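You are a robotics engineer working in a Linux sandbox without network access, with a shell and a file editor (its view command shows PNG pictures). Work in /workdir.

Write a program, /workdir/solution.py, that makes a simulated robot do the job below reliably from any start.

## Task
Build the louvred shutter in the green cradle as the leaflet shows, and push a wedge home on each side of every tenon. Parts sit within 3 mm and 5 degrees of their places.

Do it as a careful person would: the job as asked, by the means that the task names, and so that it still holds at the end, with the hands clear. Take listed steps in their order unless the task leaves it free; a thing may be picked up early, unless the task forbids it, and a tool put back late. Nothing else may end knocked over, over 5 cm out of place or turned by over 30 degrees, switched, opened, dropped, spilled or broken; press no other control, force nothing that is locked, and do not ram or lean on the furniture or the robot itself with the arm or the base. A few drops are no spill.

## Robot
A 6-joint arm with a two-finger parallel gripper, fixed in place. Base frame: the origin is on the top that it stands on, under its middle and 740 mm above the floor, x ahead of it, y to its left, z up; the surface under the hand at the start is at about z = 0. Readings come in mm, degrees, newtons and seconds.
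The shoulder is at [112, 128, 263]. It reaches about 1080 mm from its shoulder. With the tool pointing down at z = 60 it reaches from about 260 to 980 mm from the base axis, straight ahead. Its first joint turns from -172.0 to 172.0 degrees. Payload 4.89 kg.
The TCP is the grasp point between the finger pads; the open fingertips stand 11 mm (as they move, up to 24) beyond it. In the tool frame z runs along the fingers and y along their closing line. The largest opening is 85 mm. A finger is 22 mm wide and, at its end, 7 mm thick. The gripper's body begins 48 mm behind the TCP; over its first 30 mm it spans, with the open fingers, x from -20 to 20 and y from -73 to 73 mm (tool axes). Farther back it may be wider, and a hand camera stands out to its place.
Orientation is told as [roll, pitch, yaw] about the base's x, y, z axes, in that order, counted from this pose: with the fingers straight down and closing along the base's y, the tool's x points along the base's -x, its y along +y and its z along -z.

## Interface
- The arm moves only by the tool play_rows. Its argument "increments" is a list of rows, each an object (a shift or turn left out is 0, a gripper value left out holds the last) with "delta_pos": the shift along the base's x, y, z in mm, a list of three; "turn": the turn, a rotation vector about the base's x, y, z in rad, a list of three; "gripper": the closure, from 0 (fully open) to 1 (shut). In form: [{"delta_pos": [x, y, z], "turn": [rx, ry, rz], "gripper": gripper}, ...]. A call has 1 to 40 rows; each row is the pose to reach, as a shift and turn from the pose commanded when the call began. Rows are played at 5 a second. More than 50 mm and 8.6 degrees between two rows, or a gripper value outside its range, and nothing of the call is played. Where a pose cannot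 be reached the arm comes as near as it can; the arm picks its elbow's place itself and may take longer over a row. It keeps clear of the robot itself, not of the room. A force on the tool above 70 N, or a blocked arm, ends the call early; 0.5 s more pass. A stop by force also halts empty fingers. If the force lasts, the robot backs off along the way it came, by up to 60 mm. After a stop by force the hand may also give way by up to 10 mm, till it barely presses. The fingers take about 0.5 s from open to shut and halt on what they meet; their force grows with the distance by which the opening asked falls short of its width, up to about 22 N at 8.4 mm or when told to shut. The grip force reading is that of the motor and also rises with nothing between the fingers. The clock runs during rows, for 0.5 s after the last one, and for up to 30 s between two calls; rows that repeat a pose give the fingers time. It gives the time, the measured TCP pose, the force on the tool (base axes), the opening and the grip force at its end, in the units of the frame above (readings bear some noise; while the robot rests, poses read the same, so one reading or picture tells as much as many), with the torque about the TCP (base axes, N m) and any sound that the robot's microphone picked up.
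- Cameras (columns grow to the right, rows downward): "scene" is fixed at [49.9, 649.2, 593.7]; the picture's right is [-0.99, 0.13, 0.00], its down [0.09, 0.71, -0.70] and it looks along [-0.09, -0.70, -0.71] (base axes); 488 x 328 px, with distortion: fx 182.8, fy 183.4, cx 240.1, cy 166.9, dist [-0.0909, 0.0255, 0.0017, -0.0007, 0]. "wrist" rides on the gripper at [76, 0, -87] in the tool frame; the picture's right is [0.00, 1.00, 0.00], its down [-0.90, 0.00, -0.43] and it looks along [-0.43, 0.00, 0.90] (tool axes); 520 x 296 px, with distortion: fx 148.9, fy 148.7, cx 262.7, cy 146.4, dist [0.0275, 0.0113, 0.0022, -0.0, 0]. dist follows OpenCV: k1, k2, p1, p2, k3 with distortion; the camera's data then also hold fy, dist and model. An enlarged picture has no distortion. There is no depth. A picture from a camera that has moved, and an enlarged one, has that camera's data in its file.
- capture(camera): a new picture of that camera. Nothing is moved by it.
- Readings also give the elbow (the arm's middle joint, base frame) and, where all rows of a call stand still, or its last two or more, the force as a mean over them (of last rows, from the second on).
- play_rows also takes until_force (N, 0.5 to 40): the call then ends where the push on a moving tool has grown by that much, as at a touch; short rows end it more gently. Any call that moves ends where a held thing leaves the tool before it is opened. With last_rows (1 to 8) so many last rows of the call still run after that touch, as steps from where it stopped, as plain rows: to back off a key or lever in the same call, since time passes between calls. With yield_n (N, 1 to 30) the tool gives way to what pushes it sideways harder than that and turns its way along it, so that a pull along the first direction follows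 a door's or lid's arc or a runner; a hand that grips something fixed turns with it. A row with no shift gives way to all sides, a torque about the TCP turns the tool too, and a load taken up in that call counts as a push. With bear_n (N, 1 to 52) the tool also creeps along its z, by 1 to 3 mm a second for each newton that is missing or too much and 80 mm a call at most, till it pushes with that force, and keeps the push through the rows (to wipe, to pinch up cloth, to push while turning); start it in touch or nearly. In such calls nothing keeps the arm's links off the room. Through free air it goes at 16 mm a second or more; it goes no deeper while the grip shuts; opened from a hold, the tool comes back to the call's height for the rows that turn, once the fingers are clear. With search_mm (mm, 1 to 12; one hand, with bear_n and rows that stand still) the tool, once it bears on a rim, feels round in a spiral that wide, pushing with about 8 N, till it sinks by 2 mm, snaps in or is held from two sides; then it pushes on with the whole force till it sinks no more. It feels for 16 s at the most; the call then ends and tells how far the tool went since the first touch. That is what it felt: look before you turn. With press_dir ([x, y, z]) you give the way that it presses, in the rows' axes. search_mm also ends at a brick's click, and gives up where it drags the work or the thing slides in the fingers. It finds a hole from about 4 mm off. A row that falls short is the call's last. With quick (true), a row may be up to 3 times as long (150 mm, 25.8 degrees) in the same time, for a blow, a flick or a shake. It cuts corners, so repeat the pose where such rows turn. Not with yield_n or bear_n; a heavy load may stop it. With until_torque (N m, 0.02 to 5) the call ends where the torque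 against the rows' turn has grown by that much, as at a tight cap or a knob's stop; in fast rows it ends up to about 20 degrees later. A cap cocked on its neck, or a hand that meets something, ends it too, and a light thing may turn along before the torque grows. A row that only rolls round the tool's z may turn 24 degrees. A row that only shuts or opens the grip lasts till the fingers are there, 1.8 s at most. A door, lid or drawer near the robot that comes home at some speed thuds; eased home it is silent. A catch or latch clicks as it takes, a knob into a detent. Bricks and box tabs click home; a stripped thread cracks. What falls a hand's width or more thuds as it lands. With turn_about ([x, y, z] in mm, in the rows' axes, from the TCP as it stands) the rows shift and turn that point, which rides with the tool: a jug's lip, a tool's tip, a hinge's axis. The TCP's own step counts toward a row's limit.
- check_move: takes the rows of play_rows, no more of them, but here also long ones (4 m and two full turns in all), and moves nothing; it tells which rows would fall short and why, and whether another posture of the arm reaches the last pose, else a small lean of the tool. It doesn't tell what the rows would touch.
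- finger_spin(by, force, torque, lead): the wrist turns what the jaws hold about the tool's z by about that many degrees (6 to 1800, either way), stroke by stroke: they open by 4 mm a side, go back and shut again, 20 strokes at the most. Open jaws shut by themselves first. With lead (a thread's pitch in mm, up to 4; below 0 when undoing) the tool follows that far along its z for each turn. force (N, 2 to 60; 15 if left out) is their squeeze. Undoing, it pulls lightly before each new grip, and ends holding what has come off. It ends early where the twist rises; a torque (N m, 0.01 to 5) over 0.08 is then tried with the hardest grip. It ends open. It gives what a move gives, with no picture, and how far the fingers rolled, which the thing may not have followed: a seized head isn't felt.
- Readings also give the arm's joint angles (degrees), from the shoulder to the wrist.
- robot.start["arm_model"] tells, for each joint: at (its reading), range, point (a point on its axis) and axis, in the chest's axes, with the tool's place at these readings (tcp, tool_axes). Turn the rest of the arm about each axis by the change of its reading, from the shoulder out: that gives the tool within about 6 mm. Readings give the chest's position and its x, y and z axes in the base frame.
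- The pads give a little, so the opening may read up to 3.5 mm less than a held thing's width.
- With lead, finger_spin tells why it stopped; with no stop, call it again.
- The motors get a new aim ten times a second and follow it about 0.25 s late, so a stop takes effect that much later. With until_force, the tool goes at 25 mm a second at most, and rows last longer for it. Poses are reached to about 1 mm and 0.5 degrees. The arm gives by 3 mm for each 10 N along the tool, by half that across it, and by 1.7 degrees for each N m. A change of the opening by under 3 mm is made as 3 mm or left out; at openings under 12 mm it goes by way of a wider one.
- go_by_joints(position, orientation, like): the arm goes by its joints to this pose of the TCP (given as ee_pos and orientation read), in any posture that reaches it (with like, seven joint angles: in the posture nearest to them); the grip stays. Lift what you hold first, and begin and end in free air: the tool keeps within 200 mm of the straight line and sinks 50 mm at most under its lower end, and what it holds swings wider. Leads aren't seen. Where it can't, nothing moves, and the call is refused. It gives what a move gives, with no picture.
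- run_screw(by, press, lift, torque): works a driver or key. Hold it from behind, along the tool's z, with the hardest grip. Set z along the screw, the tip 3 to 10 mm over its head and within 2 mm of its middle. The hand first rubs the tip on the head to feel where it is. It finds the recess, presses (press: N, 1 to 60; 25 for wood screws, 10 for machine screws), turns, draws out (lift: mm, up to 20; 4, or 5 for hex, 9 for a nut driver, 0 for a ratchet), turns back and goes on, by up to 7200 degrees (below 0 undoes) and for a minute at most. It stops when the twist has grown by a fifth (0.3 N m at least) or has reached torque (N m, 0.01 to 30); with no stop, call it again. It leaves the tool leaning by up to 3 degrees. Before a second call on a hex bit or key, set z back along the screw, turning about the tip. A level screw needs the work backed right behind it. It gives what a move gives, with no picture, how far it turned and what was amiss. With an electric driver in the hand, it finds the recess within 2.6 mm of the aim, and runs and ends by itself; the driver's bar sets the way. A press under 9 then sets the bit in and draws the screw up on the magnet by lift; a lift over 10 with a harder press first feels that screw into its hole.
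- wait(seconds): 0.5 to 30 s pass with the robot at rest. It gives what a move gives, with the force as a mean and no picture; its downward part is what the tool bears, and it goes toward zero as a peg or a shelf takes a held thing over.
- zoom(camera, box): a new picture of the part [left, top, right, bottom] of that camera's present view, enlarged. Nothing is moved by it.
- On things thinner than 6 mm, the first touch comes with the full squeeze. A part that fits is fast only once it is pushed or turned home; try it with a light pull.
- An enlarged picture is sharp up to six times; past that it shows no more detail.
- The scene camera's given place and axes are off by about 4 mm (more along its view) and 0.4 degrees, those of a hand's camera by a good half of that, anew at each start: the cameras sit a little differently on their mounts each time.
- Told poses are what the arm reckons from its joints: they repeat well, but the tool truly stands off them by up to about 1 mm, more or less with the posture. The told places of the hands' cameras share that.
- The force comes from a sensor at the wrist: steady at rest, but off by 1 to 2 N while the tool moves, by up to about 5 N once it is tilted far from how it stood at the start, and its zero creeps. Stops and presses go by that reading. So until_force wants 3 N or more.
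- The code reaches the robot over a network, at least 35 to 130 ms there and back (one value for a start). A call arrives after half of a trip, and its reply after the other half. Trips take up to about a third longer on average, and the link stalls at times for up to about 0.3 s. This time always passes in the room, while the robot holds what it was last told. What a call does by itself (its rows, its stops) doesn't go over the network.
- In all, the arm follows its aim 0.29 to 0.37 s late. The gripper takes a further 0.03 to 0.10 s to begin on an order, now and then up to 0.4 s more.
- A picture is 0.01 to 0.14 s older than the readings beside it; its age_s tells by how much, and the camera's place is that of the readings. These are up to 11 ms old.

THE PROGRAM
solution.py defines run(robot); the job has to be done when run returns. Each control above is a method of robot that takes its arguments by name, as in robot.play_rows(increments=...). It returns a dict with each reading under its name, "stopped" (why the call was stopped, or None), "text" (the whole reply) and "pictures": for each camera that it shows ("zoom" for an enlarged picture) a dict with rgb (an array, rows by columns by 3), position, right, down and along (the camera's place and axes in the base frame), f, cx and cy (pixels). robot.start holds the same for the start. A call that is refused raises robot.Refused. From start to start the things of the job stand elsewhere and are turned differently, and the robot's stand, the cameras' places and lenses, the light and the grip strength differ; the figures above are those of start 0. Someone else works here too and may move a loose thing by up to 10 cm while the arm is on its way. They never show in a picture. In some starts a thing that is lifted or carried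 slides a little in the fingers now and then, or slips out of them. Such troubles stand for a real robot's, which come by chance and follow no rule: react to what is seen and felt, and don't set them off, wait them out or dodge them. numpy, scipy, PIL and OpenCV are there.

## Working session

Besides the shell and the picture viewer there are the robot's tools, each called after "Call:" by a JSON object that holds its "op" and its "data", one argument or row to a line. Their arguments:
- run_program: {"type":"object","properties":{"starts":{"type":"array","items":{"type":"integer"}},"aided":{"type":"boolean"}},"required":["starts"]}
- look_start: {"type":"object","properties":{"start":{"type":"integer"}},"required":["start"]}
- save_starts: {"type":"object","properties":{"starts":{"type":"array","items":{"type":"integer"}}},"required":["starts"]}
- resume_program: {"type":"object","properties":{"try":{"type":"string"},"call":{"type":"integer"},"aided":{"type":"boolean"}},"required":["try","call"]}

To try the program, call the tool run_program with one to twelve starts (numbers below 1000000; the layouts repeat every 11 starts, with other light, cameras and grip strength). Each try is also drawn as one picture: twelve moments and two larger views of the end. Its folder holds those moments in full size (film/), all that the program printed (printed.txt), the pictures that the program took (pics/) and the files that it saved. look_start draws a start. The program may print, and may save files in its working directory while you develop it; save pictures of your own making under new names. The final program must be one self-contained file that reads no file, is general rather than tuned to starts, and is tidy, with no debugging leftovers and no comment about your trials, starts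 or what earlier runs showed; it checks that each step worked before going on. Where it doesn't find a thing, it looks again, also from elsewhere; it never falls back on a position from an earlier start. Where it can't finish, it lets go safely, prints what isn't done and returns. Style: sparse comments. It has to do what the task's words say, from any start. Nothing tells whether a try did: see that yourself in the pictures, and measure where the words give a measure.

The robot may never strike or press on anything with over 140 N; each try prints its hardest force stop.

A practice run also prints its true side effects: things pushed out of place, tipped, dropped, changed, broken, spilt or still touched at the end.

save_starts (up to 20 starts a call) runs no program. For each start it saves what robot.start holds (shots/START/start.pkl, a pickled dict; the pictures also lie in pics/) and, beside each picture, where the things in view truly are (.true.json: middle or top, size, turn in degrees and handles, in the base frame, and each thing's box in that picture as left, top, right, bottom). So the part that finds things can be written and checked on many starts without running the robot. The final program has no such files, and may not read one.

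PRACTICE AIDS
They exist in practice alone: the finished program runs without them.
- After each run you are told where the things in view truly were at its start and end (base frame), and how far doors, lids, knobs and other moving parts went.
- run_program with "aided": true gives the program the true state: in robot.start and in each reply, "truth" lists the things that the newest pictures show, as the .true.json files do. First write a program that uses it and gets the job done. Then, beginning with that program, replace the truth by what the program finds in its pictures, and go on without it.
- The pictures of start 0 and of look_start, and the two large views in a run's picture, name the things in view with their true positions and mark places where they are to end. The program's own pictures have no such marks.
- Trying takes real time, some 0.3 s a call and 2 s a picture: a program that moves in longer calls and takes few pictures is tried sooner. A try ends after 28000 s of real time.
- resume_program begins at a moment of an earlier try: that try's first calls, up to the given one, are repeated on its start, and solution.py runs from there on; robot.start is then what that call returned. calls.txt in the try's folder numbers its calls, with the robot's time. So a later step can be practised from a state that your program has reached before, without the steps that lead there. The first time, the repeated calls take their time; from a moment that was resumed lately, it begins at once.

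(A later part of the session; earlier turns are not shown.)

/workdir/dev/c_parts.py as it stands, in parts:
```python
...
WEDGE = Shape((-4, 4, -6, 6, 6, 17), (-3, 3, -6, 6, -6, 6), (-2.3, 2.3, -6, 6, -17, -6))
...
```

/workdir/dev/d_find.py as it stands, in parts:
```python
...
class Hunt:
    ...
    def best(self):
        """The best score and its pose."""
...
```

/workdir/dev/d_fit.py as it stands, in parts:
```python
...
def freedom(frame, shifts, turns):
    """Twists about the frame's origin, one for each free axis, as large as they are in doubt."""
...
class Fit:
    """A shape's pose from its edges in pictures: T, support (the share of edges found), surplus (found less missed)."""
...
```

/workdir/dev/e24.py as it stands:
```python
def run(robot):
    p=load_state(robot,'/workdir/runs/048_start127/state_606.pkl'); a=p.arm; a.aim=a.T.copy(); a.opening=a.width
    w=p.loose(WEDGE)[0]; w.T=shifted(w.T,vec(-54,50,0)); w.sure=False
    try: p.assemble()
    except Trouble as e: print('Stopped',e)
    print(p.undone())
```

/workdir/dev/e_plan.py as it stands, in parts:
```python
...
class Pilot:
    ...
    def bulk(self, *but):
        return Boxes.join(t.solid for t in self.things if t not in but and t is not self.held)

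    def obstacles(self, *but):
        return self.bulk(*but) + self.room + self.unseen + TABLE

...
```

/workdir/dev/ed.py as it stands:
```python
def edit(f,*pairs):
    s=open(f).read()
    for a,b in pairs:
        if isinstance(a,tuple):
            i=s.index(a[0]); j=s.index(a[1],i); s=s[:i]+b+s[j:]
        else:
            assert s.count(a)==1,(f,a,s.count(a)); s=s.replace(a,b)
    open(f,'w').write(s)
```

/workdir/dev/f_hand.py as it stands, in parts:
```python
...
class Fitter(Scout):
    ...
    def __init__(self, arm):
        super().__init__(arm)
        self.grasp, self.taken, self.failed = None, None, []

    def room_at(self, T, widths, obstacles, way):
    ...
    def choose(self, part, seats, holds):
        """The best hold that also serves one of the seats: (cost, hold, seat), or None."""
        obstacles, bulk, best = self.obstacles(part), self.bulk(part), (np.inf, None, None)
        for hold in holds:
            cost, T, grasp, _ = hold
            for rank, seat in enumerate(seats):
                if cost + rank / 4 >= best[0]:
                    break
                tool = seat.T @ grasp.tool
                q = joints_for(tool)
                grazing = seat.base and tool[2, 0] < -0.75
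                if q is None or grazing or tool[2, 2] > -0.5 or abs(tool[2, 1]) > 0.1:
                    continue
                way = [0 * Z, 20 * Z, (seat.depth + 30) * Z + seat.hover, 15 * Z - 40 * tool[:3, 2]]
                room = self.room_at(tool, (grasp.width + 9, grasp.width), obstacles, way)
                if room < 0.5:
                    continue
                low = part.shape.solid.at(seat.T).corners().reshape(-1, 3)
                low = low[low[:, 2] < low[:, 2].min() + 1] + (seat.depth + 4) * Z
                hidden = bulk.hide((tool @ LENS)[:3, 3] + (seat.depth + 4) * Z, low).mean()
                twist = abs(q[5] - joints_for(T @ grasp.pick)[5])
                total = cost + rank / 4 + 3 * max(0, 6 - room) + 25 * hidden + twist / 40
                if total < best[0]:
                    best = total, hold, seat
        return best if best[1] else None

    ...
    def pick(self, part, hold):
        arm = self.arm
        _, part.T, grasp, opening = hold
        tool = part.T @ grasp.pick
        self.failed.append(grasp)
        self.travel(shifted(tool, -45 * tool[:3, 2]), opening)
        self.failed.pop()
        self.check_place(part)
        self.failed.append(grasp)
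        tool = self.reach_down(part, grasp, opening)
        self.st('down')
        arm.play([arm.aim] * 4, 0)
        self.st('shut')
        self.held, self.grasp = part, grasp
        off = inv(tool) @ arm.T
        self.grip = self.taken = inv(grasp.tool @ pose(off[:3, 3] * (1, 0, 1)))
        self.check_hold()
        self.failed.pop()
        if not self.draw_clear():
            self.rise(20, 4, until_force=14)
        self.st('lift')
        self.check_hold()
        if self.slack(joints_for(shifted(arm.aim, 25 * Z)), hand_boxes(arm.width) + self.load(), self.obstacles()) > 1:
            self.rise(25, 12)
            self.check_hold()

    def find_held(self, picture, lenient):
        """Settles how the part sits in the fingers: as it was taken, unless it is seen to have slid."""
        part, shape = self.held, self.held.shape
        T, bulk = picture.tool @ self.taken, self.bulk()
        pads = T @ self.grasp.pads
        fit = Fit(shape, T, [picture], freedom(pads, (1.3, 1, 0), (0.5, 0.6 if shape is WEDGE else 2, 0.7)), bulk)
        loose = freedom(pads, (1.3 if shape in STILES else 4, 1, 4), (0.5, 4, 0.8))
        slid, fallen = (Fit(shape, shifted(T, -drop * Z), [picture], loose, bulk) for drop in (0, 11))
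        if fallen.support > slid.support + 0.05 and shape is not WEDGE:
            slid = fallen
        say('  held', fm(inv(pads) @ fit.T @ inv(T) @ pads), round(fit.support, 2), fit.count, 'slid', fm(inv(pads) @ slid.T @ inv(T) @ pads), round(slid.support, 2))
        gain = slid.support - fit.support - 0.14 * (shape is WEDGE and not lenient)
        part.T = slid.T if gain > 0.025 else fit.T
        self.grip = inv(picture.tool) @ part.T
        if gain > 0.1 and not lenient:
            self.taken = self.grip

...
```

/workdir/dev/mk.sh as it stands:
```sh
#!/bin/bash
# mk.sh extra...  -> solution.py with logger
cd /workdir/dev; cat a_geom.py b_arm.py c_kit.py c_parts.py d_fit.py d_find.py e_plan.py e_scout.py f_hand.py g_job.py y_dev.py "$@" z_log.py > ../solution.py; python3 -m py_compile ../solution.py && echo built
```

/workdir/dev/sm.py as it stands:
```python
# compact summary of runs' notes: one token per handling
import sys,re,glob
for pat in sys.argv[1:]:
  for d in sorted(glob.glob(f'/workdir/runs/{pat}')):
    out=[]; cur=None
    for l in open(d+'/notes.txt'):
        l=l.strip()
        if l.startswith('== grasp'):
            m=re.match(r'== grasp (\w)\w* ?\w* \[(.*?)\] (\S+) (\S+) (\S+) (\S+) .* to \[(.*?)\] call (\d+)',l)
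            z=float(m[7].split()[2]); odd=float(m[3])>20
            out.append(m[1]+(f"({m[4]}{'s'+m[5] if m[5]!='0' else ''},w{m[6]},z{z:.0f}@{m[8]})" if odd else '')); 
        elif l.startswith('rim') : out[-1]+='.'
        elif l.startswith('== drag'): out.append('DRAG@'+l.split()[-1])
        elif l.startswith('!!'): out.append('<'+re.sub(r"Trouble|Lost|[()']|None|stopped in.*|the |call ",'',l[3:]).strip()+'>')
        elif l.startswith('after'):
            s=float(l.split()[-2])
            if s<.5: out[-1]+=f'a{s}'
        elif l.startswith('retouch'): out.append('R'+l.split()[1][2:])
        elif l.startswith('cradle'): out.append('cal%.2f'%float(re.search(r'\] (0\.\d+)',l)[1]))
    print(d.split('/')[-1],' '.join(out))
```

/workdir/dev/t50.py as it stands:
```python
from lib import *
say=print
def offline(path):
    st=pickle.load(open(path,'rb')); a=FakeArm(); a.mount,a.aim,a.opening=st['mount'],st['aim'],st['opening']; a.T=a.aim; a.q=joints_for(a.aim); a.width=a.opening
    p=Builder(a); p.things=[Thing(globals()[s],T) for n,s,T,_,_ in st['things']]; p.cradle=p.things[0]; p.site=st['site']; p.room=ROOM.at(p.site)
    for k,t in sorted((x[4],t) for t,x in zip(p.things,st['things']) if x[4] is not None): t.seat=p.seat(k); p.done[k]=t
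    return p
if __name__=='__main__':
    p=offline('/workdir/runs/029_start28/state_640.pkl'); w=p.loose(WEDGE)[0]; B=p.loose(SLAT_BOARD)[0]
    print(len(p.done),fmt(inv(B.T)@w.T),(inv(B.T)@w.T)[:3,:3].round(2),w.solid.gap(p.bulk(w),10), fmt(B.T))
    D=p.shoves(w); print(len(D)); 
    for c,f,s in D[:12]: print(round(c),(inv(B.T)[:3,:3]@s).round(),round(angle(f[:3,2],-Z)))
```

```bash
cd /workdir/dev; python3 - <<'EOF'
from ed import edit
edit('f_hand.py',
("        self.grasp, self.taken, self.failed = None, None, []\n","        self.grasp, self.taken, self.nipped, self.failed = None, None, False, []\n"),
("        self.held, self.grasp = part, grasp\n","        self.held, self.grasp = part, grasp\n        self.nipped = part.shape is WEDGE and abs((part.T @ grasp.pads)[2, 0]) > 0.7\n"),
("""        fit = Fit(shape, T, [picture], freedom(pads, (1.3, 1, 0), (0.5, 0.6 if shape is WEDGE else 2, 0.7)), bulk)
""","""        # Along the axis that was upright when the part was taken, its place is known best.
        tight = freedom(pads, (0.4, 1, 1.3) if self.nipped else (1.3, 1, 0), (0.5, 0.6 if shape is WEDGE else 2, 0.7))
        fit = Fit(shape, T, [picture], tight, bulk)
"""))
EOF
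./mk.sh e24.py; cat a_geom.py b_arm.py
```

```text
built
"""Builds the louvred shutter: lower stile, slats, rails, upper stile, wedges."""
import collections
import itertools

import cv2
import numpy as np
from scipy import ndimage
from scipy.spatial.transform import Rotation

# ---------------------------------------------------------------- geometry

X, Y, Z = np.eye(3)
DOWN = np.diag([-1.0, 1.0, -1.0])
CORNERS = np.array(list(itertools.product((-1.0, 1.0), repeat=3)))


def vec(*values):
    return np.array(values, float)


def norm(v):
    return float(np.linalg.norm(v))


def unit(v):
    return np.asarray(v, float) / max(norm(v), 1e-12)


def cross(a, b):
    return vec(a[1] * b[2] - a[2] * b[1], a[2] * b[0] - a[0] * b[2], a[0] * b[1] - a[1] * b[0])


def exp_rot(w):
    return cv2.Rodrigues(np.array(w, float))[0]


def log_rot(R):
    return Rotation.from_matrix(R).as_rotvec()


def rot(axis, degrees):
    return exp_rot(unit(axis) * np.radians(degrees))


def angle(a, b):
    return float(np.degrees(np.arccos(np.clip(unit(a) @ unit(b), -1, 1))))


def heading(v):
    return float(np.degrees(np.arctan2(v[1], v[0])))


def pose(p=(0, 0, 0), R=None):
    T = np.eye(4)
    T[:3, 3] = p
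    if R is not None:
        T[:3, :3] = R
    return T


def level(x, y, z, yaw=0.0):
    return pose((x, y, z), rot(Z, yaw))


def inv(T):
    return pose(-T[:3, :3].T @ T[:3, 3], T[:3, :3].T)


def apply(T, points):
    return np.asarray(points, float) @ T[:3, :3].T + T[:3, 3]


def shifted(T, d):
    return pose(T[:3, 3] + d, T[:3, :3])


def turned(T, R, about):
    return pose(about + R @ (T[:3, 3] - about), R @ T[:3, :3])


def apart(A, B):
    """Distance (mm) and angle (degrees) between two poses."""
    cosine = (np.trace(A[:3, :3].T @ B[:3, :3]) - 1) / 2
    return norm(A[:3, 3] - B[:3, 3]), float(np.degrees(np.arccos(np.clip(cosine, -1, 1))))


def between(A, B, step=45.0, turn=8.0):
    """Evenly spaced poses after A, up to B."""
    d, w = B[:3, 3] - A[:3, 3], log_rot(B[:3, :3] @ A[:3, :3].T)
    n = max(1, int(np.ceil(max(norm(d) / step, np.degrees(norm(w)) / turn))))
    return [pose(A[:3, 3] + d * k / n, exp_rot(w * k / n) @ A[:3, :3]) for k in range(1, n + 1)]


class Boxes:
    """A set of oriented boxes: centres, axes (as columns) and half sizes."""

    def __init__(self, centres=(), axes=(), halves=()):
        self.c = np.array(centres, float).reshape(-1, 3)
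        self.a = np.array(axes, float).reshape(-1, 3, 3)
        self.h = np.array(halves, float).reshape(-1, 3)

    @staticmethod
    def spans(*spans):
        s = np.array(spans, float).reshape(-1, 3, 2)
        return Boxes(s.mean(2), [np.eye(3)] * len(s), np.abs(s[..., 1] - s[..., 0]) / 2)

    @staticmethod
    def join(sets):
        sets = list(sets) + [Boxes()]
        return Boxes(*(np.concatenate([getattr(s, k) for s in sets]) for k in "cah"))

    def __add__(self, other):
        return Boxes.join([self, other])

    def at(self, T):
        return Boxes(apply(T, self.c), T[:3, :3] @ self.a, self.h)

    def __getitem__(self, which):
        return Boxes(self.c[which], self.a[which], self.h[which])

    def grown(self, by):
        return Boxes(self.c, self.a, self.h + by)

    def corners(self):
        return self.c[:, None] + np.einsum("nij,nkj->nki", self.a, CORNERS * self.h[:, None])

    def gap(self, other, far=40.0):
        """A lower bound on the distance between the sets (separating axes), at most far."""
        if not len(self.c) or not len(other.c):
            return far
        reach = [np.einsum("nij,nj->ni", np.abs(s.a), s.h) for s in (self, other)]
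        d = other.c[None] - self.c[:, None]
        i, j = np.nonzero((np.abs(d) - reach[0][:, None] - reach[1][None]).max(2) < far)
        if not len(i):
            return far
        a, b = self.a[i].transpose(0, 2, 1), other.a[j].transpose(0, 2, 1)
        mixed = np.cross(a[:, :, None], b[:, None]).reshape(-1, 9, 3)
        length = np.linalg.norm(mixed, axis=2, keepdims=True)
        mixed = np.where(length > 1e-3, mixed / np.maximum(length, 1e-3), a[:, :1])
        axes = np.concatenate([a, b, mixed], 1)
        room = (np.abs(axes @ d[i, j][..., None]) - np.abs(axes @ self.a[i]) @ self.h[i][..., None]
                - np.abs(axes @ other.a[j]) @ other.h[j][..., None])
        return min(far, float(room.max(1).min()))

    def hide(self, eye, points, slack=0.6):
        """Which of the points lie behind a box, seen from the eye."""
        if not len(self.c) or not len(points):
            return np.zeros(len(points), bool)
        rays = points - eye
        length = np.linalg.norm(rays, axis=1)
        d = (rays / length[:, None]) @ self.a
        d = np.where(np.abs(d) < 1e-9, 1e-9, d)
        o = np.einsum("nij,ni->nj", self.a, eye - self.c)[:, None]
        one, two = (-self.h[:, None] - o) / d, (self.h[:, None] - o) / d
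        near, far = np.minimum(one, two).max(2), np.maximum(one, two).min(2)
        return ((near < far) & (near > 0) & (near < length - slack)).any(0)


# ---------------------------------------------------------------- the robot's shape

SHOULDER = vec(60, 0, 263)
UPPER_ARM, FOREARM, SIDE, WRIST, HAND = 425.0, 392.0, 134.0, 100.0, 242.1
JOINT_LOW = vec(-165, -90, 9, -62, 14, -172)
JOINT_HIGH = vec(165, 108, 161, 268, 166, 172)
FULL_OPENING = 85.0
GIVE = 0.3  # mm for each newton
LENS = pose((75.75, 0, -87), np.array([[0, 1, 0], [-0.90261, 0, -0.43046], [-0.43046, 0, 0.90261]]).T)
STAND = Boxes.spans((-145, 145, -215, 145, 78, 102), (-125, 125, -125, 125, 0, 78))
TRUNK = Boxes.spans((0, 120, -60, 60, 100, 330), (-140, -90, -215, -165, 100, 1200))
# How far the upper arm may lean back, by the first joint's angle, before the elbow meets the mast.
MAST_FIRST = (5, 20, 30, 40, 55, 70, 80, 90, 100, 110, 130, 165)
MAST_LEAN = (-90, -26, -20, -16.5, -15, -13, -10, -7, -3, 0, 4, 8)


def joints_for(T):
    """Joint angles (degrees) for a tool pose, elbow up; None where it is out of range."""
    t = T[:3, 2]
    w = T[:3, 3] - HAND * t - SHOULDER
    rho = np.hypot(w[0], w[1])
    if rho <= SIDE + 1:
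        return None
    q1 = np.arctan2(w[1], w[0]) - np.arcsin(SIDE / rho)
    out, left = vec(np.cos(q1), np.sin(q1), 0), vec(-np.sin(q1), np.cos(q1), 0)
    a = unit(cross(t, left))
    w = w - WRIST * a
    r, z = w @ out, w[2]
    bend = (r * r + z * z - UPPER_ARM ** 2 - FOREARM ** 2) / (2 * UPPER_ARM * FOREARM)
    if abs(bend) > 1:
        return None
    q3 = np.arccos(bend)
    q2 = np.arctan2(r, z) - np.arctan2(FOREARM * np.sin(q3), UPPER_ARM + FOREARM * bend)
    q4 = (q2 + q3 - np.arctan2(-a[2], a @ out) + 1.33) % (2 * np.pi) - 1.33
    q6 = np.arctan2(-cross(t, a) @ T[:3, 0], -a @ T[:3, 0])
    q = np.degrees([q1, q2, q3, q4, np.arccos(np.clip(t @ left, -1, 1)), q6])
    return q if (q >= JOINT_LOW).all() and (q <= JOINT_HIGH).all() else None


def arm_frames(q):
    """The tool's pose and the arm's links (as boxes) at these joint angles."""
    q1, q2, q3, q4, q5, q6 = np.radians(q)
    out, left = vec(np.cos(q1), np.sin(q1), 0), vec(-np.sin(q1), np.cos(q1), 0)
    upper, fore = (out * np.sin(b) + Z * np.cos(b) for b in (q2, q2 + q3))
    a = out * np.cos(q2 + q3 - q4) - Z * np.sin(q2 + q3 - q4)
    t = cross(left, a) * np.sin(q5) + left * np.cos(q5)
    x = -a * np.cos(q6) - cross(t, a) * np.sin(q6)
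    elbow = SHOULDER + UPPER_ARM * upper
    wrist = elbow + FOREARM * fore
    neck = wrist + SIDE * left + WRIST * a
    links = [(SHOULDER + 138 * left + upper * 212, upper, left, (275, 58, 58)),
             (elbow + 7 * left + fore * 196, fore, left, (240, 48, 48)),
             (wrist + 40 * left, left, a, (92, 42, 42)),
             (neck - 55 * a, a, left, (100, 42, 42)),
             (neck + 25 * t, t, a, (80, 42, 42))]
    boxes = Boxes([k[0] for k in links], [np.array([k[1], k[2], cross(k[1], k[2])]).T for k in links],
                  [k[3] for k in links])
    return pose(neck + HAND * t, np.array([x, cross(t, x), t]).T), boxes


def tip_reach(width):
    """How far the fingertips stand beyond the TCP."""
    return np.sqrt(57.5 ** 2 - (width / 2 - 5.7) ** 2) - 33.0


def finger_boxes(width):
    tip, h = tip_reach(width), width / 2
    steps = [(11, 7.5, 0, 38), (8, 15.5, 6, 14), (8, 19, 14, 24), (11, 25, 24, 38), (20, 31, 38, 58)]
    return Boxes.spans(*[(-x, x, s * h, s * (h + y), tip - a, tip - b) for s in (-1, 1) for x, y, a, b in steps])


def palm_boxes(width):
    wide = 62 + 11 * width / FULL_OPENING
    return Boxes.spans((-20, 20, -wide, wide, -95, tip_reach(width) - 58), (-39, 39, -44, 44, -145, -72),
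                       (35, 104, -24, 24, -132, -78), (-62, -35, -20, 20, -128, -72))


def hand_boxes(width):
    return finger_boxes(width) + palm_boxes(width)


def self_clear(q, links, hand, leeway):
    """Whether the arm and hand keep off the robot itself."""
    if q[1] < np.interp(q[0], MAST_FIRST, MAST_LEAN):
        return False
    return ((hand + links[2:]).gap(links[:1] + TRUNK, 25) >= 20 - leeway and hand.gap(links[1:2], 25) >= 15 - leeway
            and hand.gap(STAND, 25) >= 8 - leeway / 2)


# ---------------------------------------------------------------- pictures and motion


class Trouble(Exception):
    """A step did not work; it may be tried again."""


def tool_turn(yaw, pitch=0.0, roll=0.0):
    return rot(Z, yaw) @ rot(Y, pitch) @ rot(X, roll) @ DOWN


class Picture:
    """An undistorted picture. Its camera rides on the mount, so it gains from later calibration."""

    def __init__(self, data, arm=None):
        self.f, self.centre = data["f"], vec(data["cx"], data["cy"])
        self.rgb = np.ascontiguousarray(data["rgb"])
        self.size = vec(self.rgb.shape[1], self.rgb.shape[0])
        if "dist" in data:
            seen = np.array([[self.f, 0, data["cx"]], [0, data["fy"], data["cy"]], [0, 0, 1]])
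            ideal = np.array([[self.f, 0, data["cx"]], [0, self.f, data["cy"]], [0, 0, 1]])
            self.rgb = cv2.undistort(self.rgb, seen, np.array(data["dist"], float), None, ideal)
        u, _, v = np.linalg.svd(np.array([data["right"], data["down"], data["along"]]).T)
        self.told = pose(data["position"], u @ v)
        self.arm = arm
        self.tool = self.told @ inv(LENS) if arm else None
        self.hand = hand_boxes(arm.width).at(self.tool) if arm else Boxes()
        self.body = arm_frames(arm.q)[1][:2] + STAND + TRUNK if arm else Boxes()
        self.cache = {}

    @property
    def camera(self):
        return self.told @ self.arm.mount if self.arm else self.told

    @property
    def eye(self):
        return self.camera[:3, 3]

    def project(self, points):
        """Pixels and depths of points."""
        local = apply(inv(self.camera), points)
        depth = np.maximum(local[..., 2], 1.0)
        return self.centre + self.f * local[..., :2] / depth[..., None], local[..., 2]

    def rays(self, pixels):
        flat = (np.asarray(pixels, float) - self.centre) / self.f
        return np.concatenate([flat, np.ones_like(flat[..., :1])], -1) @ self.camera[:3, :3].T

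    def on_plane(self, pixels, z):
        rays = self.rays(pixels)
        return self.eye + rays * ((z - self.eye[2]) / np.minimum(rays[..., 2:], -1e-3))

    def holds(self, points, border=2):
        pixels, depth = self.project(points)
        return (depth > 20) & (pixels >= border).all(-1) & (pixels <= self.size - 1 - border).all(-1)


class Arm:
    """The robot's controls in terms of poses, with the last readings."""

    def __init__(self, robot):
        self.robot = robot
        self.mount, self.bias = np.eye(4), np.eye(4)
        self.lens = robot.start["pictures"]["wrist"]
        self.read(robot.start)
        # Poses are counted as the wrist camera's place tells them.
        tool = Picture(self.lens, self).tool
        self.bias = pose(tool[:3, 3] - self.T[:3, 3], tool[:3, :3] @ self.T[:3, :3].T)
        self.read(robot.start)
        self.aim, self.opening = self.T.copy(), FULL_OPENING

    def read(self, reply):
        roll, pitch, yaw = reply["orientation"]
        self.T = pose(self.bias[:3, 3] + reply["ee_pos"], self.bias[:3, :3] @ tool_turn(yaw, pitch, roll))
        self.q = np.array(reply["joint angles"], float)[[0, 1, 3, 4, 5, 6]]
        self.force = np.array(reply["contact_force"], float)
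        self.torque = np.array(reply["ft_torque"], float)
        self.width = max(0.0, float(reply["gripper_width"]))
        self.squeeze = float(reply["grip_force"])
        self.stopped = reply["stopped"]
        self.short = "out of reach" in reply["text"]

    def rows(self, path):
        closure = float(np.clip(1 - self.opening / FULL_OPENING, 0, 1))
        return [{"delta_pos": (T[:3, 3] - self.aim[:3, 3]).tolist(),
                 "turn": log_rot(T[:3, :3] @ self.aim[:3, :3].T).tolist(), "gripper": closure} for T in path]

    def play(self, path, opening=None, **options):
        """Plays poses as rows; False if the move ended early."""
        if opening is not None:
            self.opening = opening
        dense = []
        for T in path:
            dense += between(dense[-1] if dense else self.aim, T, 49.0, 8.5)
        while dense:
            count = min(len(dense), 40)
            count = next((k for k in range(1, count) if apart(self.aim, dense[k])[1] > 170), count)
            chunk, dense = dense[:count], dense[count:]
            self.read(self.robot.play_rows(increments=self.rows(chunk), **options))
            if self.stopped or self.short:
                self.aim = self.T.copy()
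                return False
            self.aim = chunk[-1]
        return True

    def wait(self, seconds=0.5):
        self.read(self.robot.wait(seconds=seconds))

    def pixels(self, points):
        """Where the points show in the wrist camera's whole view."""
        lens = self.lens
        local = apply(inv(self.T @ LENS @ self.mount), np.reshape(points, (-1, 3)))
        flat = np.clip(local[:, :2] / np.maximum(local[:, 2:], 20), -2, 2)
        r2 = (flat ** 2).sum(1, keepdims=True)
        return vec(lens["cx"], lens["cy"]) + lens["f"] * flat * (1 + lens["dist"][0] * r2 + lens["dist"][1] * r2 ** 2)

    def picture(self, points, border=1.1):
        """An enlarged wrist picture that holds the points."""
        pixels, size = self.pixels(points), vec(*self.lens["rgb"].shape[1::-1])
        half = size / 2 * np.clip((border * np.ptp(pixels, axis=0) / size).max(), 1 / 6, 0.9)
        middle = np.clip((pixels.min(0) + pixels.max(0)) / 2, half, size - half)
        box = [int(round(v)) for v in (*(middle - half), *(middle + half))]
        return Picture(self.robot.zoom(camera="wrist", box=box)["pictures"]["zoom"], self)

    def mosaic(self, points, zoom):
        """Pictures, enlarged about that much, that hold the points between them."""
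        pixels, size = self.pixels(points), vec(*self.lens["rgb"].shape[1::-1])
        seen = ((pixels > 0) & (pixels < size)).all(1)
        points, pixels = points[seen], pixels[seen] - pixels[seen].min(0, initial=np.inf)
        span = pixels.max(0, initial=0) + 1
        tiles = pixels // (span / np.ceil(span * zoom / size)) @ (1, 100)
        return [self.picture(points[tiles == k], 1.15) for k in np.unique(tiles) if (tiles == k).mean() > 0.02]
```

Call:
{"op": "resume_program", "data": {
  "try": "048_start127",
  "call": 652
}}

```text
start 127: the program ran to its end; ended at 1445 s after 210 calls; force stops 0; side effects: none; picture: runs/051_start127/film.png
truly, at the start (base frame, mm): lower stile middle [827.0, 387.0, 23.0], turned -41.0 degrees; upper stile middle [876.0, 442.0, 23.0], turned -41.0 degrees; tenoned rail middle [684.0, 390.0, 76.0], turned -131.0 degrees; tenoned rail middle [766.0, 318.0, 76.0], turned -131.0 degrees; tenoned rail middle [848.0, 245.0, 76.0], turned -131.0 degrees; oak slat middle [322.0, 17.0, 64.0], turned -134.0 degrees; oak slat middle [275.0, -33.0, 64.0], turned -134.0 degrees; oak slat middle [380.0, -39.0, 64.0], turned -134.0 degrees; oak slat middle [333.0, -88.0, 64.0], turned -134.0 degrees; oak slat middle [438.0, -94.0, 64.0], turned -134.0 degrees; oak slat middle [391.0, -143.0, 64.0], turned -134.0 degrees; oak slat middle [496.0, -149.0, 64.0], turned -134.0 degrees; oak slat middle [449.0, -198.0, 64.0], turned -134.0 degrees; small walnut wedge middle [247.0, 118.0, 17.0], turned 12.0 degrees; small walnut wedge middle [263.0, -87.0, 11.0], turned -42.0 degrees; small walnut wedge middle [293.0, -152.0, 25.0], turned -44.0 degrees
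truly, at the end (base frame, mm): lower stile middle [609.0, 113.0, 29.0], turned -135.0 degrees; upper stile middle [610.0, 114.0, 149.0], turned -135.0 degrees; tenoned rail middle [512.0, 16.0, 98.0], turned -135.0 degrees; tenoned rail middle [609.0, 113.0, 98.0], turned -135.0 degrees; tenoned rail middle [707.0, 211.0, 98.0], turned -135.0 degrees; oak slat middle [666.0, 171.0, 86.0], turned 90.0 degrees; oak slat middle [683.0, 188.0, 86.0], turned -90.0 degrees; oak slat middle [552.0, 56.0, 86.0], turned -90.0 degrees; oak slat middle [569.0, 73.0, 86.0], turned -90.0 degrees; oak slat middle [632.0, 137.0, 86.0], turned -90.0 degrees; oak slat middle [535.0, 39.0, 86.0], turned 90.0 degrees; oak slat middle [649.0, 154.0, 86.0], turned -90.0 degrees; small walnut wedge middle [697.0, 201.0, 163.0], turned 44.0 degrees; small walnut wedge middle [522.0, 25.0, 163.0], turned -135.0 degrees; small walnut wedge middle [600.0, 103.0, 163.0], turned 47.0 degrees; small walnut wedge middle [620.0, 124.0, 163.0], turned 45.0 degrees
[]
```

```bash
cd /workdir; python3 dev/sm.py '051*' | cut -c1-420; grep -n "grasp\|held\|base\|rim\|!!" runs/051_start127/notes.txt | cut -c1-150 | head -40
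```

```text
051_start127 w(-45s0.0,w11.6,z170@6)......... R-0.7 R-0.6 R-0.8 R-0.7 R-0.7 w(-38s0.0,w11.6,z170@172). R-0.8
3:== grasp wedge [208. -33.  11.] 52.6 -45 0.0 11.6 [-10.   0.  10.] to [520.  26. 170.] call 6
9:  held [ 0.5 0.2 -0.4][-0.1 -0.5 -0. ] 0.67 24 slid [ 2.6 0.2 -0.9][-0.1 1.2 0. ] 0.84
10:  base [-1. -0.1 0.3][ 0. 0. -0.1] 0.85 43
13:    rim h=-2.0 t 1154 aim-p [0. 0. 0.] F [0.1 1.  0.8] w 11.6 stopped in row 7: the force on the tool  
14:  held [ 1.2 0.1 -0.6][-0.1 1.5 0. ] 0.8 23 slid [ 0.4 0.1 -0.9][-0. -0.3 0. ] 0.85
15:  base [-0.6 -0.2 0.3][ 0. 0. -0.1] 0.85 42
18:    rim h=-2.1 t 1163 aim-p [0. 0. 0.] F [0.3 1.7 0.4] w 11.6 stopped in row 8: the force on the tool  
19:  held [ 0.5 -0.1 -1. ][ 0.1 0. -0. ] 0.82 23 slid [ 1.4 -0.1 -1. ][ 0.2 0.5 -0. ] 0.83
20:  base [-0.6 -0.2 0.1][ 0. 0. -0.1] 0.86 43
26:    rim h=-1.8 t 1177 aim-p [0. 0. 0.] F [0.5 1.4 0.2] w 11.6 stopped in row 7: the force on the tool  
27:  held [ 0.5 -0. -0.5][ 0.3 1. -0. ] 0.82 23 slid [ 0.9 0.1 -0.8][-0. -0.4 0. ] 0.8
28:  base [-0.9 -0.1 0.3][ 0. 0. -0.1] 0.85 44
30:    rim h=-2.0 t 1185 aim-p [0. 0. 0.] F [0.9 1.3 0.9] w 11.6 stopped in row 7: the force on the tool  
31:  held [ 0.7 -0. -1.1][ 0. -0.3 -0. ] 0.76 23 slid [-2.7 -0. -2.5][-0.1 3.4 -0.1] 0.72
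32:  base [-0.5 -0.3 -0. ][ 0. 0. -0.1] 0.86 42
37:    rim h=-3.0 t 1197 aim-p [0. 0. 0.] F [ 0.3  1.5 -0.5] w 11.6 stopped in row 8: the force on the tool  
38:  held [ 0.4 0.1 -2. ][ 0.1 -0.8 -0. ] 0.73 23 slid [-2.1 0.1 -3.5][-0.1 3.2 -0. ] 0.73
39:  base [-0.7 -0.1 0.2][ 0. 0. -0.1] 0.85 41
41:    rim h=-2.9 t 1205 aim-p [0. 0. 0.] F [0.7 0.7 0.2] w 11.6 stopped in row 8: the force on the tool  
42:  held [-0.3 -0.1 -1.1][-0. 0.5 0. ] 0.81 17 slid [ 0.4 -0. -2.4][-0. -3.1 -0. ] 0.81
43:  base [-0.7 -0.1 0.4][ 0. 0. -0.1] 0.85 44
47:    rim h=0.7 t 1216 aim-p [0. 0. 0.] F [0.5 0.4 0.3] w 11.6 stopped in row 5: the force on the tool  
48:  held [ 0.7 -0.1 -2. ][ 0.2 -0.7 -0. ] 0.71 23 slid [-2.8 -0.1 -3.4][-0.1 3.9 -0. ] 0.69
49:  base [-0.6 -0.3 0.4][ 0. 0. -0.1] 0.86 43
54:    rim h=-0.3 t 1227 aim-p [0. 0. 0.] F [0.8 0.8 0.6] w 11.6 stopped in row 6: the force on the tool  
55:  held [ 0.9 -0.1 -4.1][-0.1 1.2 -0.1] 0.73 25 slid [ 7.3 -0. -2.1][-0.3 2.8 0. ] 0.84
56:  base [-0.7 -0.1 0.4][ 0. 0. -0.1] 0.85 43
58:    rim h=-5.7 t 1235 aim-p [ 0.2  0.3 -0.2] F [-0.2  0.7  1. ] w 11.6  
114:== grasp wedge [532.  36. 168.] 37.2 -38 0.0 11.6 [-11.   0.  12.] to [520.  26. 170.] call 172
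120:  held [-0.1 -0.3 -0.6][-0.7 0.4 0.1] 0.82 24 slid [-0.1 -0.3 -0.6][-0.7 0.8 0.1] 0.82
121:  base [-2.2 1.4 0.3][0. 0. 0.1] 0.83 43
125:    rim h=-5.9 t 1403 aim-p [-0.4  0.1  0. ] F [ 0.5 -0.1 -0.2] w 11.6  
```

```bash
cd /workdir/dev; python3 - <<'EOF'
from ed import edit
edit('f_hand.py',
("""        obstacles, bulk, best = self.obstacles(part), self.bulk(part), (np.inf, None, None)
""","""        obstacles, bulk, best = self.obstacles(part), self.bulk(part), (np.inf, None, None)
        # A camera that looks nearly level cannot tell whether the foot is over the hole.
        flattest = -0.65 if part.shape is WEDGE and part.lies else -0.75
"""),
("tool[2, 0] < -0.75","tool[2, 0] < flattest"))
EOF
cat t68.py; OMP_NUM_THREADS=1 timeout 550 python3 t68.py 2>&1 | tail -30 | cut -c1-220
```

```text
from t50 import *
import time
from multiprocessing import Pool
np.set_printoptions(precision=1,suppress=True,linewidth=200)
def chain(p,w,seat):
    out=[]; t=time.time()
    for _ in range(4):
        m=p.next_move(w.shape,seat)
        if not m: out.append('NONE'); break
        _,h,tg=m; out.append(f"{h[2].lean}/{h[2].width}>z{tg.T[2,3]:.0f}")
        if tg.base is seat.base: break
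        w.T=tg.T
    return ' '.join(out)+f' ({time.time()-t:.0f}s)'
def st(run,n):
    return next(q for q in map(offline,sorted(glob.glob(f'/workdir/runs/{run}/state_*.pkl'),key=lambda f:int(f.split('_')[-1][:-4]))) if len(q.done)==n)
def one(a):
    run,n=a; p=st(run,n); out=[]
    if n==18:
        w=p.loose(WEDGE)[0]
        for T in (pose((208.7,-32.4,11.4),exp_rot(np.radians([94.5,-33.4,99.7]))),pose((207.4,-33.9,11.4),exp_rot(np.radians([95.6,-41.2,102.7])))):
            w.T=p.at_rest(WEDGE,T); out.append(f'{w.place} '+chain(p,w,p.seat(18)))
    else:
        w=p.loose(STEPS[n][0])[0]; T0=level(258,106,31,-10) if (run[-3:],n)==('129',0) else w.T
        for r in (90,180,270):
            w.T=p.at_rest(w.shape,T0@pose(R=rot(X,r))); out.append(chain(p,w,p.seat(n)))
    return f'{run[-3:]} {n} '+' | '.join(out)
for o in Pool(2).map(one,[('048_start129',0),('048_start132',12),('048_start126',12),('048_start130',12)],1): print(o)
129 0 33/30>z160 33/34>z29 (1s) | 15/34>z15 33/34>z160 33/34>z29 (29s) | 33/30>z160 33/34>z29 (0s)
132 12 0/30>z17 33/30>z160 33/34>z149 (7s) | NONE (291s) | 0/30>z17 33/30>z160 33/34>z149 (10s)
126 12 0/30>z17 33/30>z160 33/34>z149 (16s) | 0/34>z15 39/34>z160 33/34>z149 (16s) | 0/30>z17 33/30>z160 33/34>z149 (10s)
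130 12 33/30>z160 33/34>z149 (1s) | 0/34>z15 33/34>z160 39/34>z149 (48s) | 33/30>z160 33/34>z149 (1s)
```

```bash
cd /workdir/dev; cat e_plan.py e_scout.py
```

```text
# ---------------------------------------------------------------- moving clear of things

TABLE = Boxes.spans((-1500, 1500, -1500, 1500, -60, 0))
# Space that is left to the room, in the cradle's frame: the walls, the shelf and its brackets.
ROOM = Boxes.spans((-1200, 1200, 385, 700, 0, 1500), (-1200, 1200, 165, 700, 585, 1200),
                   (-1200, 1200, 355, 700, 450, 585), (-900, -650, -900, 700, 0, 1500), (650, 900, -900, 700, 0, 1500))
MARGIN = 22.0


class Thing:
    """Something on the table. It is known once it was seen from close by, and sure while that pose holds."""

    def __init__(self, shape, T, sure=True, known=True):
        self.name, self.shape, self.T = NAMES.get(shape), shape, T
        self.sure, self.known, self.seat = sure, known, None

    @property
    def solid(self):
        return self.shape.solid.at(self.T)

    @property
    def place(self):
        return self.T[:3, 3]

    @property
    def length(self):
        return self.T[:3, 0 if self.shape in STILES else 2]

    @property
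    def lies(self):
        return abs(self.length[2]) < 0.7

    @property
    def rolled(self):
        return self.shape in STILES and self.lies and self.T[2, 2] < 0.7


class Pilot:
    """Knows what stands where and finds free ways for the arm."""

    def __init__(self, arm):
        self.arm = arm
        self.things, self.room, self.unseen = [], Boxes(), Boxes()
        self.held, self.grip = None, None

    def bulk(self, *but):
        return Boxes.join(t.solid for t in self.things if t not in but and t is not self.held)

    def obstacles(self, *but):
        return self.bulk(*but) + self.room + self.unseen + TABLE

    def load(self):
        return self.held.shape.solid.at(self.grip) if self.held else Boxes()

    @staticmethod
    def slack(q, hand, obstacles, leeway=0):
        """How far the arm and the hand (boxes in the tool's frame) keep off the obstacles."""
        if q is None:
            return -np.inf
        T, links = arm_frames(q)
        hand = hand.at(T)
        if not self_clear(q, links, hand, leeway):
            return -np.inf
        return min(hand.gap(obstacles, MARGIN), links[1:].gap(obstacles, MARGIN + 8) - 8)

    def route(self, goal, width):
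        """Joint angles along a free way to the goal, or None."""
        hand, obstacles = hand_boxes(width) + self.load(), self.obstacles()
        start, ends = self.arm.aim, [joints_for(self.arm.aim), joints_for(goal)]
        if ends[0] is None:
            ends[0] = self.arm.q
        gaps = [self.slack(q, hand, obstacles) for q in ends]
        if gaps[1] < 1:
            return None
        cramped, gaps[0] = np.isinf(gaps[0]), max(self.slack(ends[0], hand, obstacles, 60), -40)

        def free(a, b, margin, leeway):
            steps = int(np.abs((b - a) * (1, 1, 1, 0.5, 0.5, 0.25)).max() / 1.5) + 1
            for k in sorted(range(1, steps + 1), key=lambda k: -(k & -k)):
                q = a + (b - a) * k / steps
                p = arm_frames(q)[0][:3, 3]
                near = [norm(p - T[:3, 3]) for T in (start, goal)]
                need = min(margin, *(min(gap - 1, margin / 2) + 0.12 * max(0, d - 25) for gap, d in zip(gaps, near)))
                slack = self.slack(q, hand, obstacles, leeway)
                # Close to its own body, the arm may stay that close while it gets away.
                if slack < need and not (np.isinf(slack) and near[0] < 60 and cramped):
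                    return False
            return True

        def raised(T, height):
            inward = unit((SHOULDER - T[:3, 3]) * (1, 1, 0))
            for pull in (0, 0.3, 0.7, -0.4, -1):
                q = joints_for(shifted(T, max(0, height - T[2, 3]) * (Z + pull * inward)))
                if self.slack(q, hand, obstacles) > -np.inf:
                    return q

        def ways():
            # The empty hand crosses above whatever may have been moved.
            high = not self.held and norm((goal - start)[:2, 3]) > 100
            for height in [180, 220] * high + [0, *range(90, 420, 40)]:
                yield [ends[0], raised(start, height), raised(goal, height), ends[1]]
            random, detours = np.random.default_rng(1), []
            lifts = [[raised(T, T[2, 3] + rise) for rise in (0, 50, 120)] + [joints_for(shifted(T, -60 * T[:3, 2]))]
                     for T in (start, goal)]
            for _ in range(400):
                a, b = (options[random.integers(4)] for options in lifts)
                if a is not None and b is not None:
                    via = a + (b - a) * random.uniform(0.1, 0.9, 6) + random.normal(size=6) * (12, 12, 12, 12, 8, 15)
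                    way = [ends[0], a, np.clip(via, JOINT_LOW + 2, JOINT_HIGH - 2), b, ends[1]]
                    if arm_frames(way[2])[0][2, 3] < 480:
                        detours.append(way)
            yield from sorted(detours, key=lambda way: np.linalg.norm(np.diff(way, axis=0), axis=1).sum())

        for limits in ((MARGIN - 1, 0), (9, 0), (7, 9)):
            for way in ways():
                if all(q is not None for q in way) and all(free(a, b, *limits) for a, b in zip(way, way[1:])):
                    return way
        return None

    def travel(self, goal, opening=None):
        """Goes to the goal through free air, starting and ending softly."""
        arm = self.arm
        width = arm.width if opening is None else opening
        way = self.route(goal, width)
        if way is None:
            raise Trouble("no free way")
        fine = [way[0]] + [a + (b - a) * k / 24 for a, b in zip(way, way[1:]) for k in range(1, 25)]
        poses = [arm_frames(q)[0] for q in fine]
        rows = np.cumsum([1e-6] + [max(np.array(apart(A, B)) / (46, 8)) + 1e-6 for A, B in zip(poses, poses[1:])])
        count = int(np.ceil(rows[-1] + 1.5))
        pace = np.minimum(1.0, 0.2 + 0.45 * np.minimum(np.arange(count) + 0.5, np.arange(count)[::-1]))
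        marks = np.cumsum(pace) / pace.sum() * rows[-1]
        path = [arm_frames([np.interp(m, rows, joint) for joint in np.transpose(fine)])[0] for m in marks[:-1]]
        pause = [arm.aim] * 2 if width < arm.width - 10 else []
        if not arm.play(pause + path + [goal], opening):
            raise Trouble("the way was cut short")

    def viewpoints(self, points, distance, directions, but=(), yaws=range(0, 360, 15)):
        """Tool poses from which the camera sees the points along one of the directions, best first."""
        points = np.reshape(points, (-1, 3))
        middle = (points.min(0) + points.max(0)) / 2
        hand, obstacles, bulk = hand_boxes(self.arm.width) + self.load(), self.obstacles(), self.bulk(*but)
        options = []
        for direction, yaw, pitch, roll in itertools.product(directions, yaws, (0, 12, -14, 26, -28, 40), (0, 16, -16)):
            R = tool_turn(yaw, pitch, roll)
            axes = R @ LENS[:3, :3]
            local = unit(direction) @ axes
            flat = np.clip(local[:2] / max(local[2], 0.1), (-0.4, -0.55), (0.4, -0.22))
            ray = axes @ unit([*flat, 1])
            T = pose(middle - distance * ray - R @ LENS[:3, 3], R)
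            q = joints_for(T)
            if q is not None:
                turn = np.abs(q - self.arm.q).max()
                options.append((angle(ray, direction) + 0.12 * (abs(pitch) + abs(roll)) + 0.08 * turn, T, q))
        options.sort(key=lambda option: option[0])
        ranked = []
        for cost, T, q in options:
            if len(ranked) > 2 and cost > ranked[2][0]:
                break
            if self.slack(q, hand, obstacles) < MARGIN - 4:
                continue
            camera = T @ LENS
            local = apply(inv(camera), points)
            hidden = (bulk + hand.grown(3).at(T) + STAND + arm_frames(q)[1][:2]).hide(camera[:3, 3], points, 3.0)
            hidden |= (np.abs(local[:, :2]) > local[:, 2:] * (1.5, 0.85)).any(1)
            ranked = sorted(ranked + [(cost + 90 * hidden.mean(), T)], key=lambda option: option[0])
        return [T for _, T in ranked[:4]]

    def face(self, points, distance, directions=(-Z,), but=(), **limits):
        """Goes where the points can be seen."""
        for stretch in (1.0, 1.3, 0.8, 1.7):
            for T in self.viewpoints(points, distance * stretch, directions, but, **limits):
                if self.route(T, self.arm.width) is not None:
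                    return self.travel(T)
        raise Trouble("no place to look from")

    def look(self, points, distance, directions=(-Z,), but=(), **limits):
        self.face(points, distance, directions, but, **limits)
        return self.arm.picture(points)


# ---------------------------------------------------------------- finding the kit


class Lost(Trouble):
    """A part is not where it was thought to be."""

    def __init__(self, part, why):
        super().__init__(f"the {part.name} {why}")
        self.part = part


def area(T, hx, hy, heights=(0,), step=30):
    xs, ys = (np.linspace(-h, h, 2 + int(2 * h / step)) for h in (hx, hy))
    return apply(T, list(itertools.product(xs, ys, heights)))


BEHIND = level(0, 183, 0)


class Scout(Pilot):
    """Finds the cradle, the boards and the parts."""

    def __init__(self, arm):
        super().__init__(arm)
        self.cradle, self.site, self.cast = None, None, 0.0
        self.decoys, self.last_lost = collections.defaultdict(list), {}

    def loose(self, shape):
        return [t for t in self.things if t.shape is shape and not t.seat]

    def missing(self, shape):
        return KIT[shape] - sum(t.shape is shape for t in self.things)

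    def on_table(self, points, margin=0):
        within = (np.abs(apply(inv(self.site), points)[..., :2] + (0, 15)) < vec(610, 370) + margin).all(-1)
        return within & (np.linalg.norm(points - SHOULDER, axis=-1) < 1080 + margin)

    def boards(self):
        return [t for t in self.things if t.shape in BOARDS]

    def stage(self):
        """The upper stile once it is fitted: a wedge may come to lie on it."""
        return Boxes.join(t.solid for t in self.things if t.shape is UPPER and t.seat)

    def floors(self):
        return Boxes.join(t.solid for t in self.boards() + [self.cradle]) + self.stage()

    def floor(self, shape, T):
        """The height of the surface that a part rests on; it may overhang its edge."""
        points = np.vstack([*shape.solid.at(T).corners(), T[:3, 3]])
        tops = tops_under(self.floors(), points)
        return tops[np.abs(tops - points[:, 2].min()).argmin()]

    def woodwork(self, *but):
        """All that is known and might be mistaken for a part."""
        return self.bulk(self.cradle, *self.boards(), *but) + self.cradle.solid[1:]

    def hunt(self, shape, pictures):
        return Hunt(shape, pictures, self, self.woodwork(), self.on_table)

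    def at_rest(self, shape, T):
        """The nearest pose in which the shape rests flat on what is under it."""
        rest = max(shape.rests, key=lambda rest: rest[2, :3] @ T[2, :3])
        up = T[:3, :3] @ rest[2, :3]
        return pose((*T[:2, 3], self.floor(shape, T) + rest[2, 3]), rot(cross(up, Z), angle(up, Z)) @ T[:3, :3])

    def find_site(self):
        """Finds the cradle, and from three views of it how the wrist camera sits on its mount."""
        arm = self.arm
        pictures = [Picture(arm.robot.start["pictures"]["scene"]), Picture(arm.lens, arm)]
        C = find_cradle(pictures)
        for yaw in (40, -40):
            if C is None:
                arm.play([pose(arm.aim[:3, 3], tool_turn(yaw))])
                pictures += [Picture(arm.robot.capture(camera=name)["pictures"][name], rider)
                             for name, rider in (("scene", None), ("wrist", arm))]
                C = find_cradle(pictures)
        if C is None:
            raise Trouble("the cradle is not in sight")
        self.cradle = Thing(CRADLE, C)
        self.things, self.site, self.room = [self.cradle], C, ROOM.at(C)
        self.unseen = Boxes.spans((-650, 650, -450, 400, 0, 145)).at(C) + LEAFLET.solid.grown((75, 25, 25)).at(C @ BEHIND)
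        pictures = [self.look(area(C, 180, 80, [12]), 280, but=self.things, yaws=[heading(C[:3, 0]) + yaw])
                    for yaw in (90, 0, 270)]
        tries = []
        for depth in [0] + both(2, 4.5, 7):
            arm.mount = pose(depth * Z)
            tries.append((Fit(CRADLE, C, pictures, resting(C, 5, 1.5), calibrate=True), arm.mount))
        fit, arm.mount = max(tries, key=lambda option: option[0].support)
        say('cradle', fm(fit.T), fit.support, fm(arm.mount))
        if fit.support < 0.4:
            raise Trouble("the cradle is not recognised")
        self.cradle.T = fit.T

    def scan(self, x, y, hx, hy, distance, slants, zoom):
        """Pictures of a stretch of the table from each of the slants."""
        points = area(self.site @ level(x, y, 0), hx, hy, (0, 60))
        raised = self.stage().corners().reshape(-1, 3)
        raised = raised[(np.abs(apply(inv(self.site), raised)[:, :2] - (x, y)) < (hx, hy)).all(1)]
        points, pictures = np.vstack([points[self.on_table(points, 20)], np.repeat(raised, 6, 0)]), []
        for slant in slants:
            try:
                self.face(points[::7], distance, [self.site[:3, :3] @ vec(*slant, -1)], self.things)
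            except Trouble:
                continue
            pictures += self.arm.mosaic(points, zoom)
        return pictures

    def survey(self):
        pictures = self.scan(-380, -20, 240, 300, 420, [(0, 0), (0, 0.6), (-0.6, 0)], 2.2)
        pictures += self.scan(380, -60, 240, 320, 420, [(0, 0), (0, 0.55), (0, -0.55)], 2.6)
        table = area(self.cradle.T @ level(0, -110, 0), 600, 260)[None]
        warmth = [sample(p, tints(p)[0] - tints(p)[2], table)[p.holds(table)] for p in pictures]
        self.cast = float(np.percentile(np.concatenate(warmth), 35))
        self.find_leaflet(pictures)
        self.find_boards(pictures)
        for shape in KIT:
            self.gather(shape, pictures)
        for shape in (LOWER, UPPER, RAIL, SLAT):
            self.seek(shape, self.cradle.place)
            if self.missing(shape):
                raise Trouble(f"a {NAMES[shape]} is not to be found")
        self.unseen = Boxes()

    def find_leaflet(self, pictures):
        """Finds the leaflet's stand behind the cradle; the room's walls go by it."""
        guesses = [self.cradle.T @ BEHIND @ level(x, y, 0) for x in [0] + both(30, 60, 90) for y in (0, 25, -25)]
        fits = []
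        for T in guesses:
            fits.append(Fit(LEAFLET, T, pictures, resting(T, 12, 2)))
            if fits[-1].support > 0.7:
                break
        fit = max(fits, key=lambda fit: fit.support)
        say('leaflet', len(fits), round(fit.support, 2), fm(inv(self.cradle.T) @ fit.T))
        if fit.support < 0.5:
            raise Trouble("the leaflet is not to be found")
        self.things.append(Thing(LEAFLET, fit.T))
        self.site = fit.T @ inv(BEHIND)
        self.room = ROOM.at(self.site)

    def find_boards(self, pictures):
        """Finds the two boards and the parts that stand in their racks."""
        hunt, kinds = self.hunt(SLAT_BOARD, pictures), list(BOARDS)
        while kinds:
            score, T = hunt.best()
            if score < 0.4:
                raise Trouble("a parts board is not to be found")
            hunt.strike(T)
            fits = []
            for kind, yaw in itertools.product(kinds, (0, 180)):
                stocked, (shape, places) = Shape().include(kind, np.eye(4)), BOARDS[kind]
                for place in places:
                    stocked.include(shape, place)
                fits.append((Fit(stocked, T @ level(0, 0, 0, yaw), pictures, resting(T, 5, 2), self.bulk()), kind))
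            fit, kind = max(fits, key=lambda option: option[0].support)
            say('board', round(score, 2), [round(f.support, 2) for f, _ in fits], fm(fit.T))
            kinds.remove(kind)
            self.things.append(Thing(kind, fit.T))
            shape, places = BOARDS[kind]
            poses = fit.T @ np.array(places)
            scores = self.hunt(shape, pictures).scores(poses)
            say('  racked', scores)
            self.things += [Thing(shape, T) for T in poses[scores > 0]]

    def gather(self, shape, pictures):
        """Adds the missing parts of a kind that the pictures show."""
        if not self.missing(shape):
            return
        hunt = self.hunt(shape, pictures)
        for _ in range(self.missing(shape) + 2):
            score, T = hunt.best()
            say('hunt', NAMES[shape], round(score, 2), T is not None and fm(T))
            if score < 0.22:
                return
            kind, T = self.which_stile(T, pictures) if shape in STILES else (shape, T)
            hunt.strike(T)
            self.things.append(Thing(kind if self.missing(kind) else shape, T, sure=False, known=False))
            if not self.missing(shape):
                return

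    def which_stile(self, T, pictures):
        """Tells the stiles apart by their slots. Another part at a stile's end may have drawn the pose along."""
        fits = []
        for x in [0] + both(25, 50, 75, 100):
            guess = T @ level(x, 0, 0)
            fits += [(Fit(kind, guess, pictures, freedom(guess, (10, 3, 3), (3, 2, 2)), self.bulk()), kind)
                     for kind in STILES]
            fit, kind = max(fits, key=lambda option: option[0].support + 0.04 * (option[1] is LOWER))
            if fit.support > 0.72:
                break
        say('  stile', len(fits), NAMES[kind], round(fit.support, 2))
        return kind, fit.T

    def seek(self, shape, near):
        """Searches for the missing parts of a kind, first round a place and then all over the table."""
        first = apply(inv(self.site), near)[:2]
        others = sorted(itertools.product((-400, 0, 400), (-200, 140)), key=lambda middle: norm(middle - first))
        for slants in ([(0, 0), (0.1, 0.6), (0.55, -0.2)], [(-0.55, 0.2), (-0.1, -0.55), (0.4, 0.4)]):
            for x, y in [first] + others:
                if not self.missing(shape):
                    return
                pictures = self.scan(x, y, 220, 200, 340, slants, 2.6 if shape is WEDGE else 1.6)
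                if pictures:
                    self.gather(shape, pictures)

    def close_up(self, part, slant, opposite=None):
        """A picture from beside the part (with a small slant: from above one of its ends), maybe opposite to another."""
        side = unit(cross(part.length, Z) if part.lies else part.T[:3, 1] * (1, 1, 0))
        side = slant * (side if slant > 0.5 else cross(Z, side))
        sides = [side * np.sign(side @ (opposite.eye - part.place))] if opposite else [side, -side]
        points = part.solid.grown(10).corners()
        points[..., 2] = np.maximum(points[..., 2], part.solid.corners()[..., 2].min() + 4)
        return self.look(points, 135 + 0.8 * part.shape.size, [side - Z for side in sides], [part])

    def inspect(self, part):
        """Looks at a loose part from close by and settles how it lies."""
        try:
            before, pictures = part.T, [self.close_up(part, 0.35), self.close_up(part, 0.9)]
        except Trouble:
            raise Lost(part, "cannot be seen from close by")
        self.recognise(part, pictures)
        swung = abs(part.T[2, 2]) < 0.7 and abs(before[:3, 2] @ part.T[:3, 2]) < 0.9
        if swung or part.rolled or apart(before, part.T)[0] > 12:
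            self.recognise(part, pictures + [self.close_up(part, 0.9, pictures[1] if part.rolled else None)])
        part.sure = part.known = True

    def recognise(self, part, pictures):
        shape, size, others = part.shape, part.shape.size, self.bulk(part)
        match = Match(shape, pictures, self, self.woodwork(part), part.T)
        score, T = match.best()
        if score < 0.1:
            raise Lost(part, "is not where it was seen")
        turns = [rot(X, roll) for roll in (0, 90, 180, 270)] if shape in STILES else [np.eye(3)]
        if shape in (RAIL, WEDGE):
            turns = [rot(X, flip) @ rot(Z, roll) for flip in (0, 180)[:1 + (abs(T[2, 2]) < 0.7)] for roll in (0, 90)]
        shift, turn, fits = 1 + size / 40, 2 + 100 / size, []
        for R in turns:
            flat = self.at_rest(shape, T @ pose(R=R))
            fits += [Fit(shape, flat, pictures, resting(flat, 1.5 * shift, turn, 0.4), others),
                     Fit(shape, T @ pose(R=R), pictures, resting(T, shift, turn, 2, 1 + 60 / size), others)]
        scores = match.scores(np.array([fit.T for fit in fits]))
        # Only its holes tell which way up a stile lies, so there the number of edges counts.
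        merits = [fit.surplus / 70 if shape in STILES else fit.support for fit in fits]
        fit = fits[np.argmax(merits + scores - 0.06 * (np.arange(len(fits)) % 2))]
        if shape in STILES: say('  surplus', [round(f.surplus) for f in fits])
        say('inspect', part.name, round(score, 2), [f'{f.support:.2f}+{s:.2f}' for f, s in zip(fits, scores)], fm(fit.T), 'tilt', round(angle(fit.T[:3, 2], Z), 1))
        if fit.support < 0.4:
            raise Lost(part, "is not recognised")
        part.T = fit.T
```

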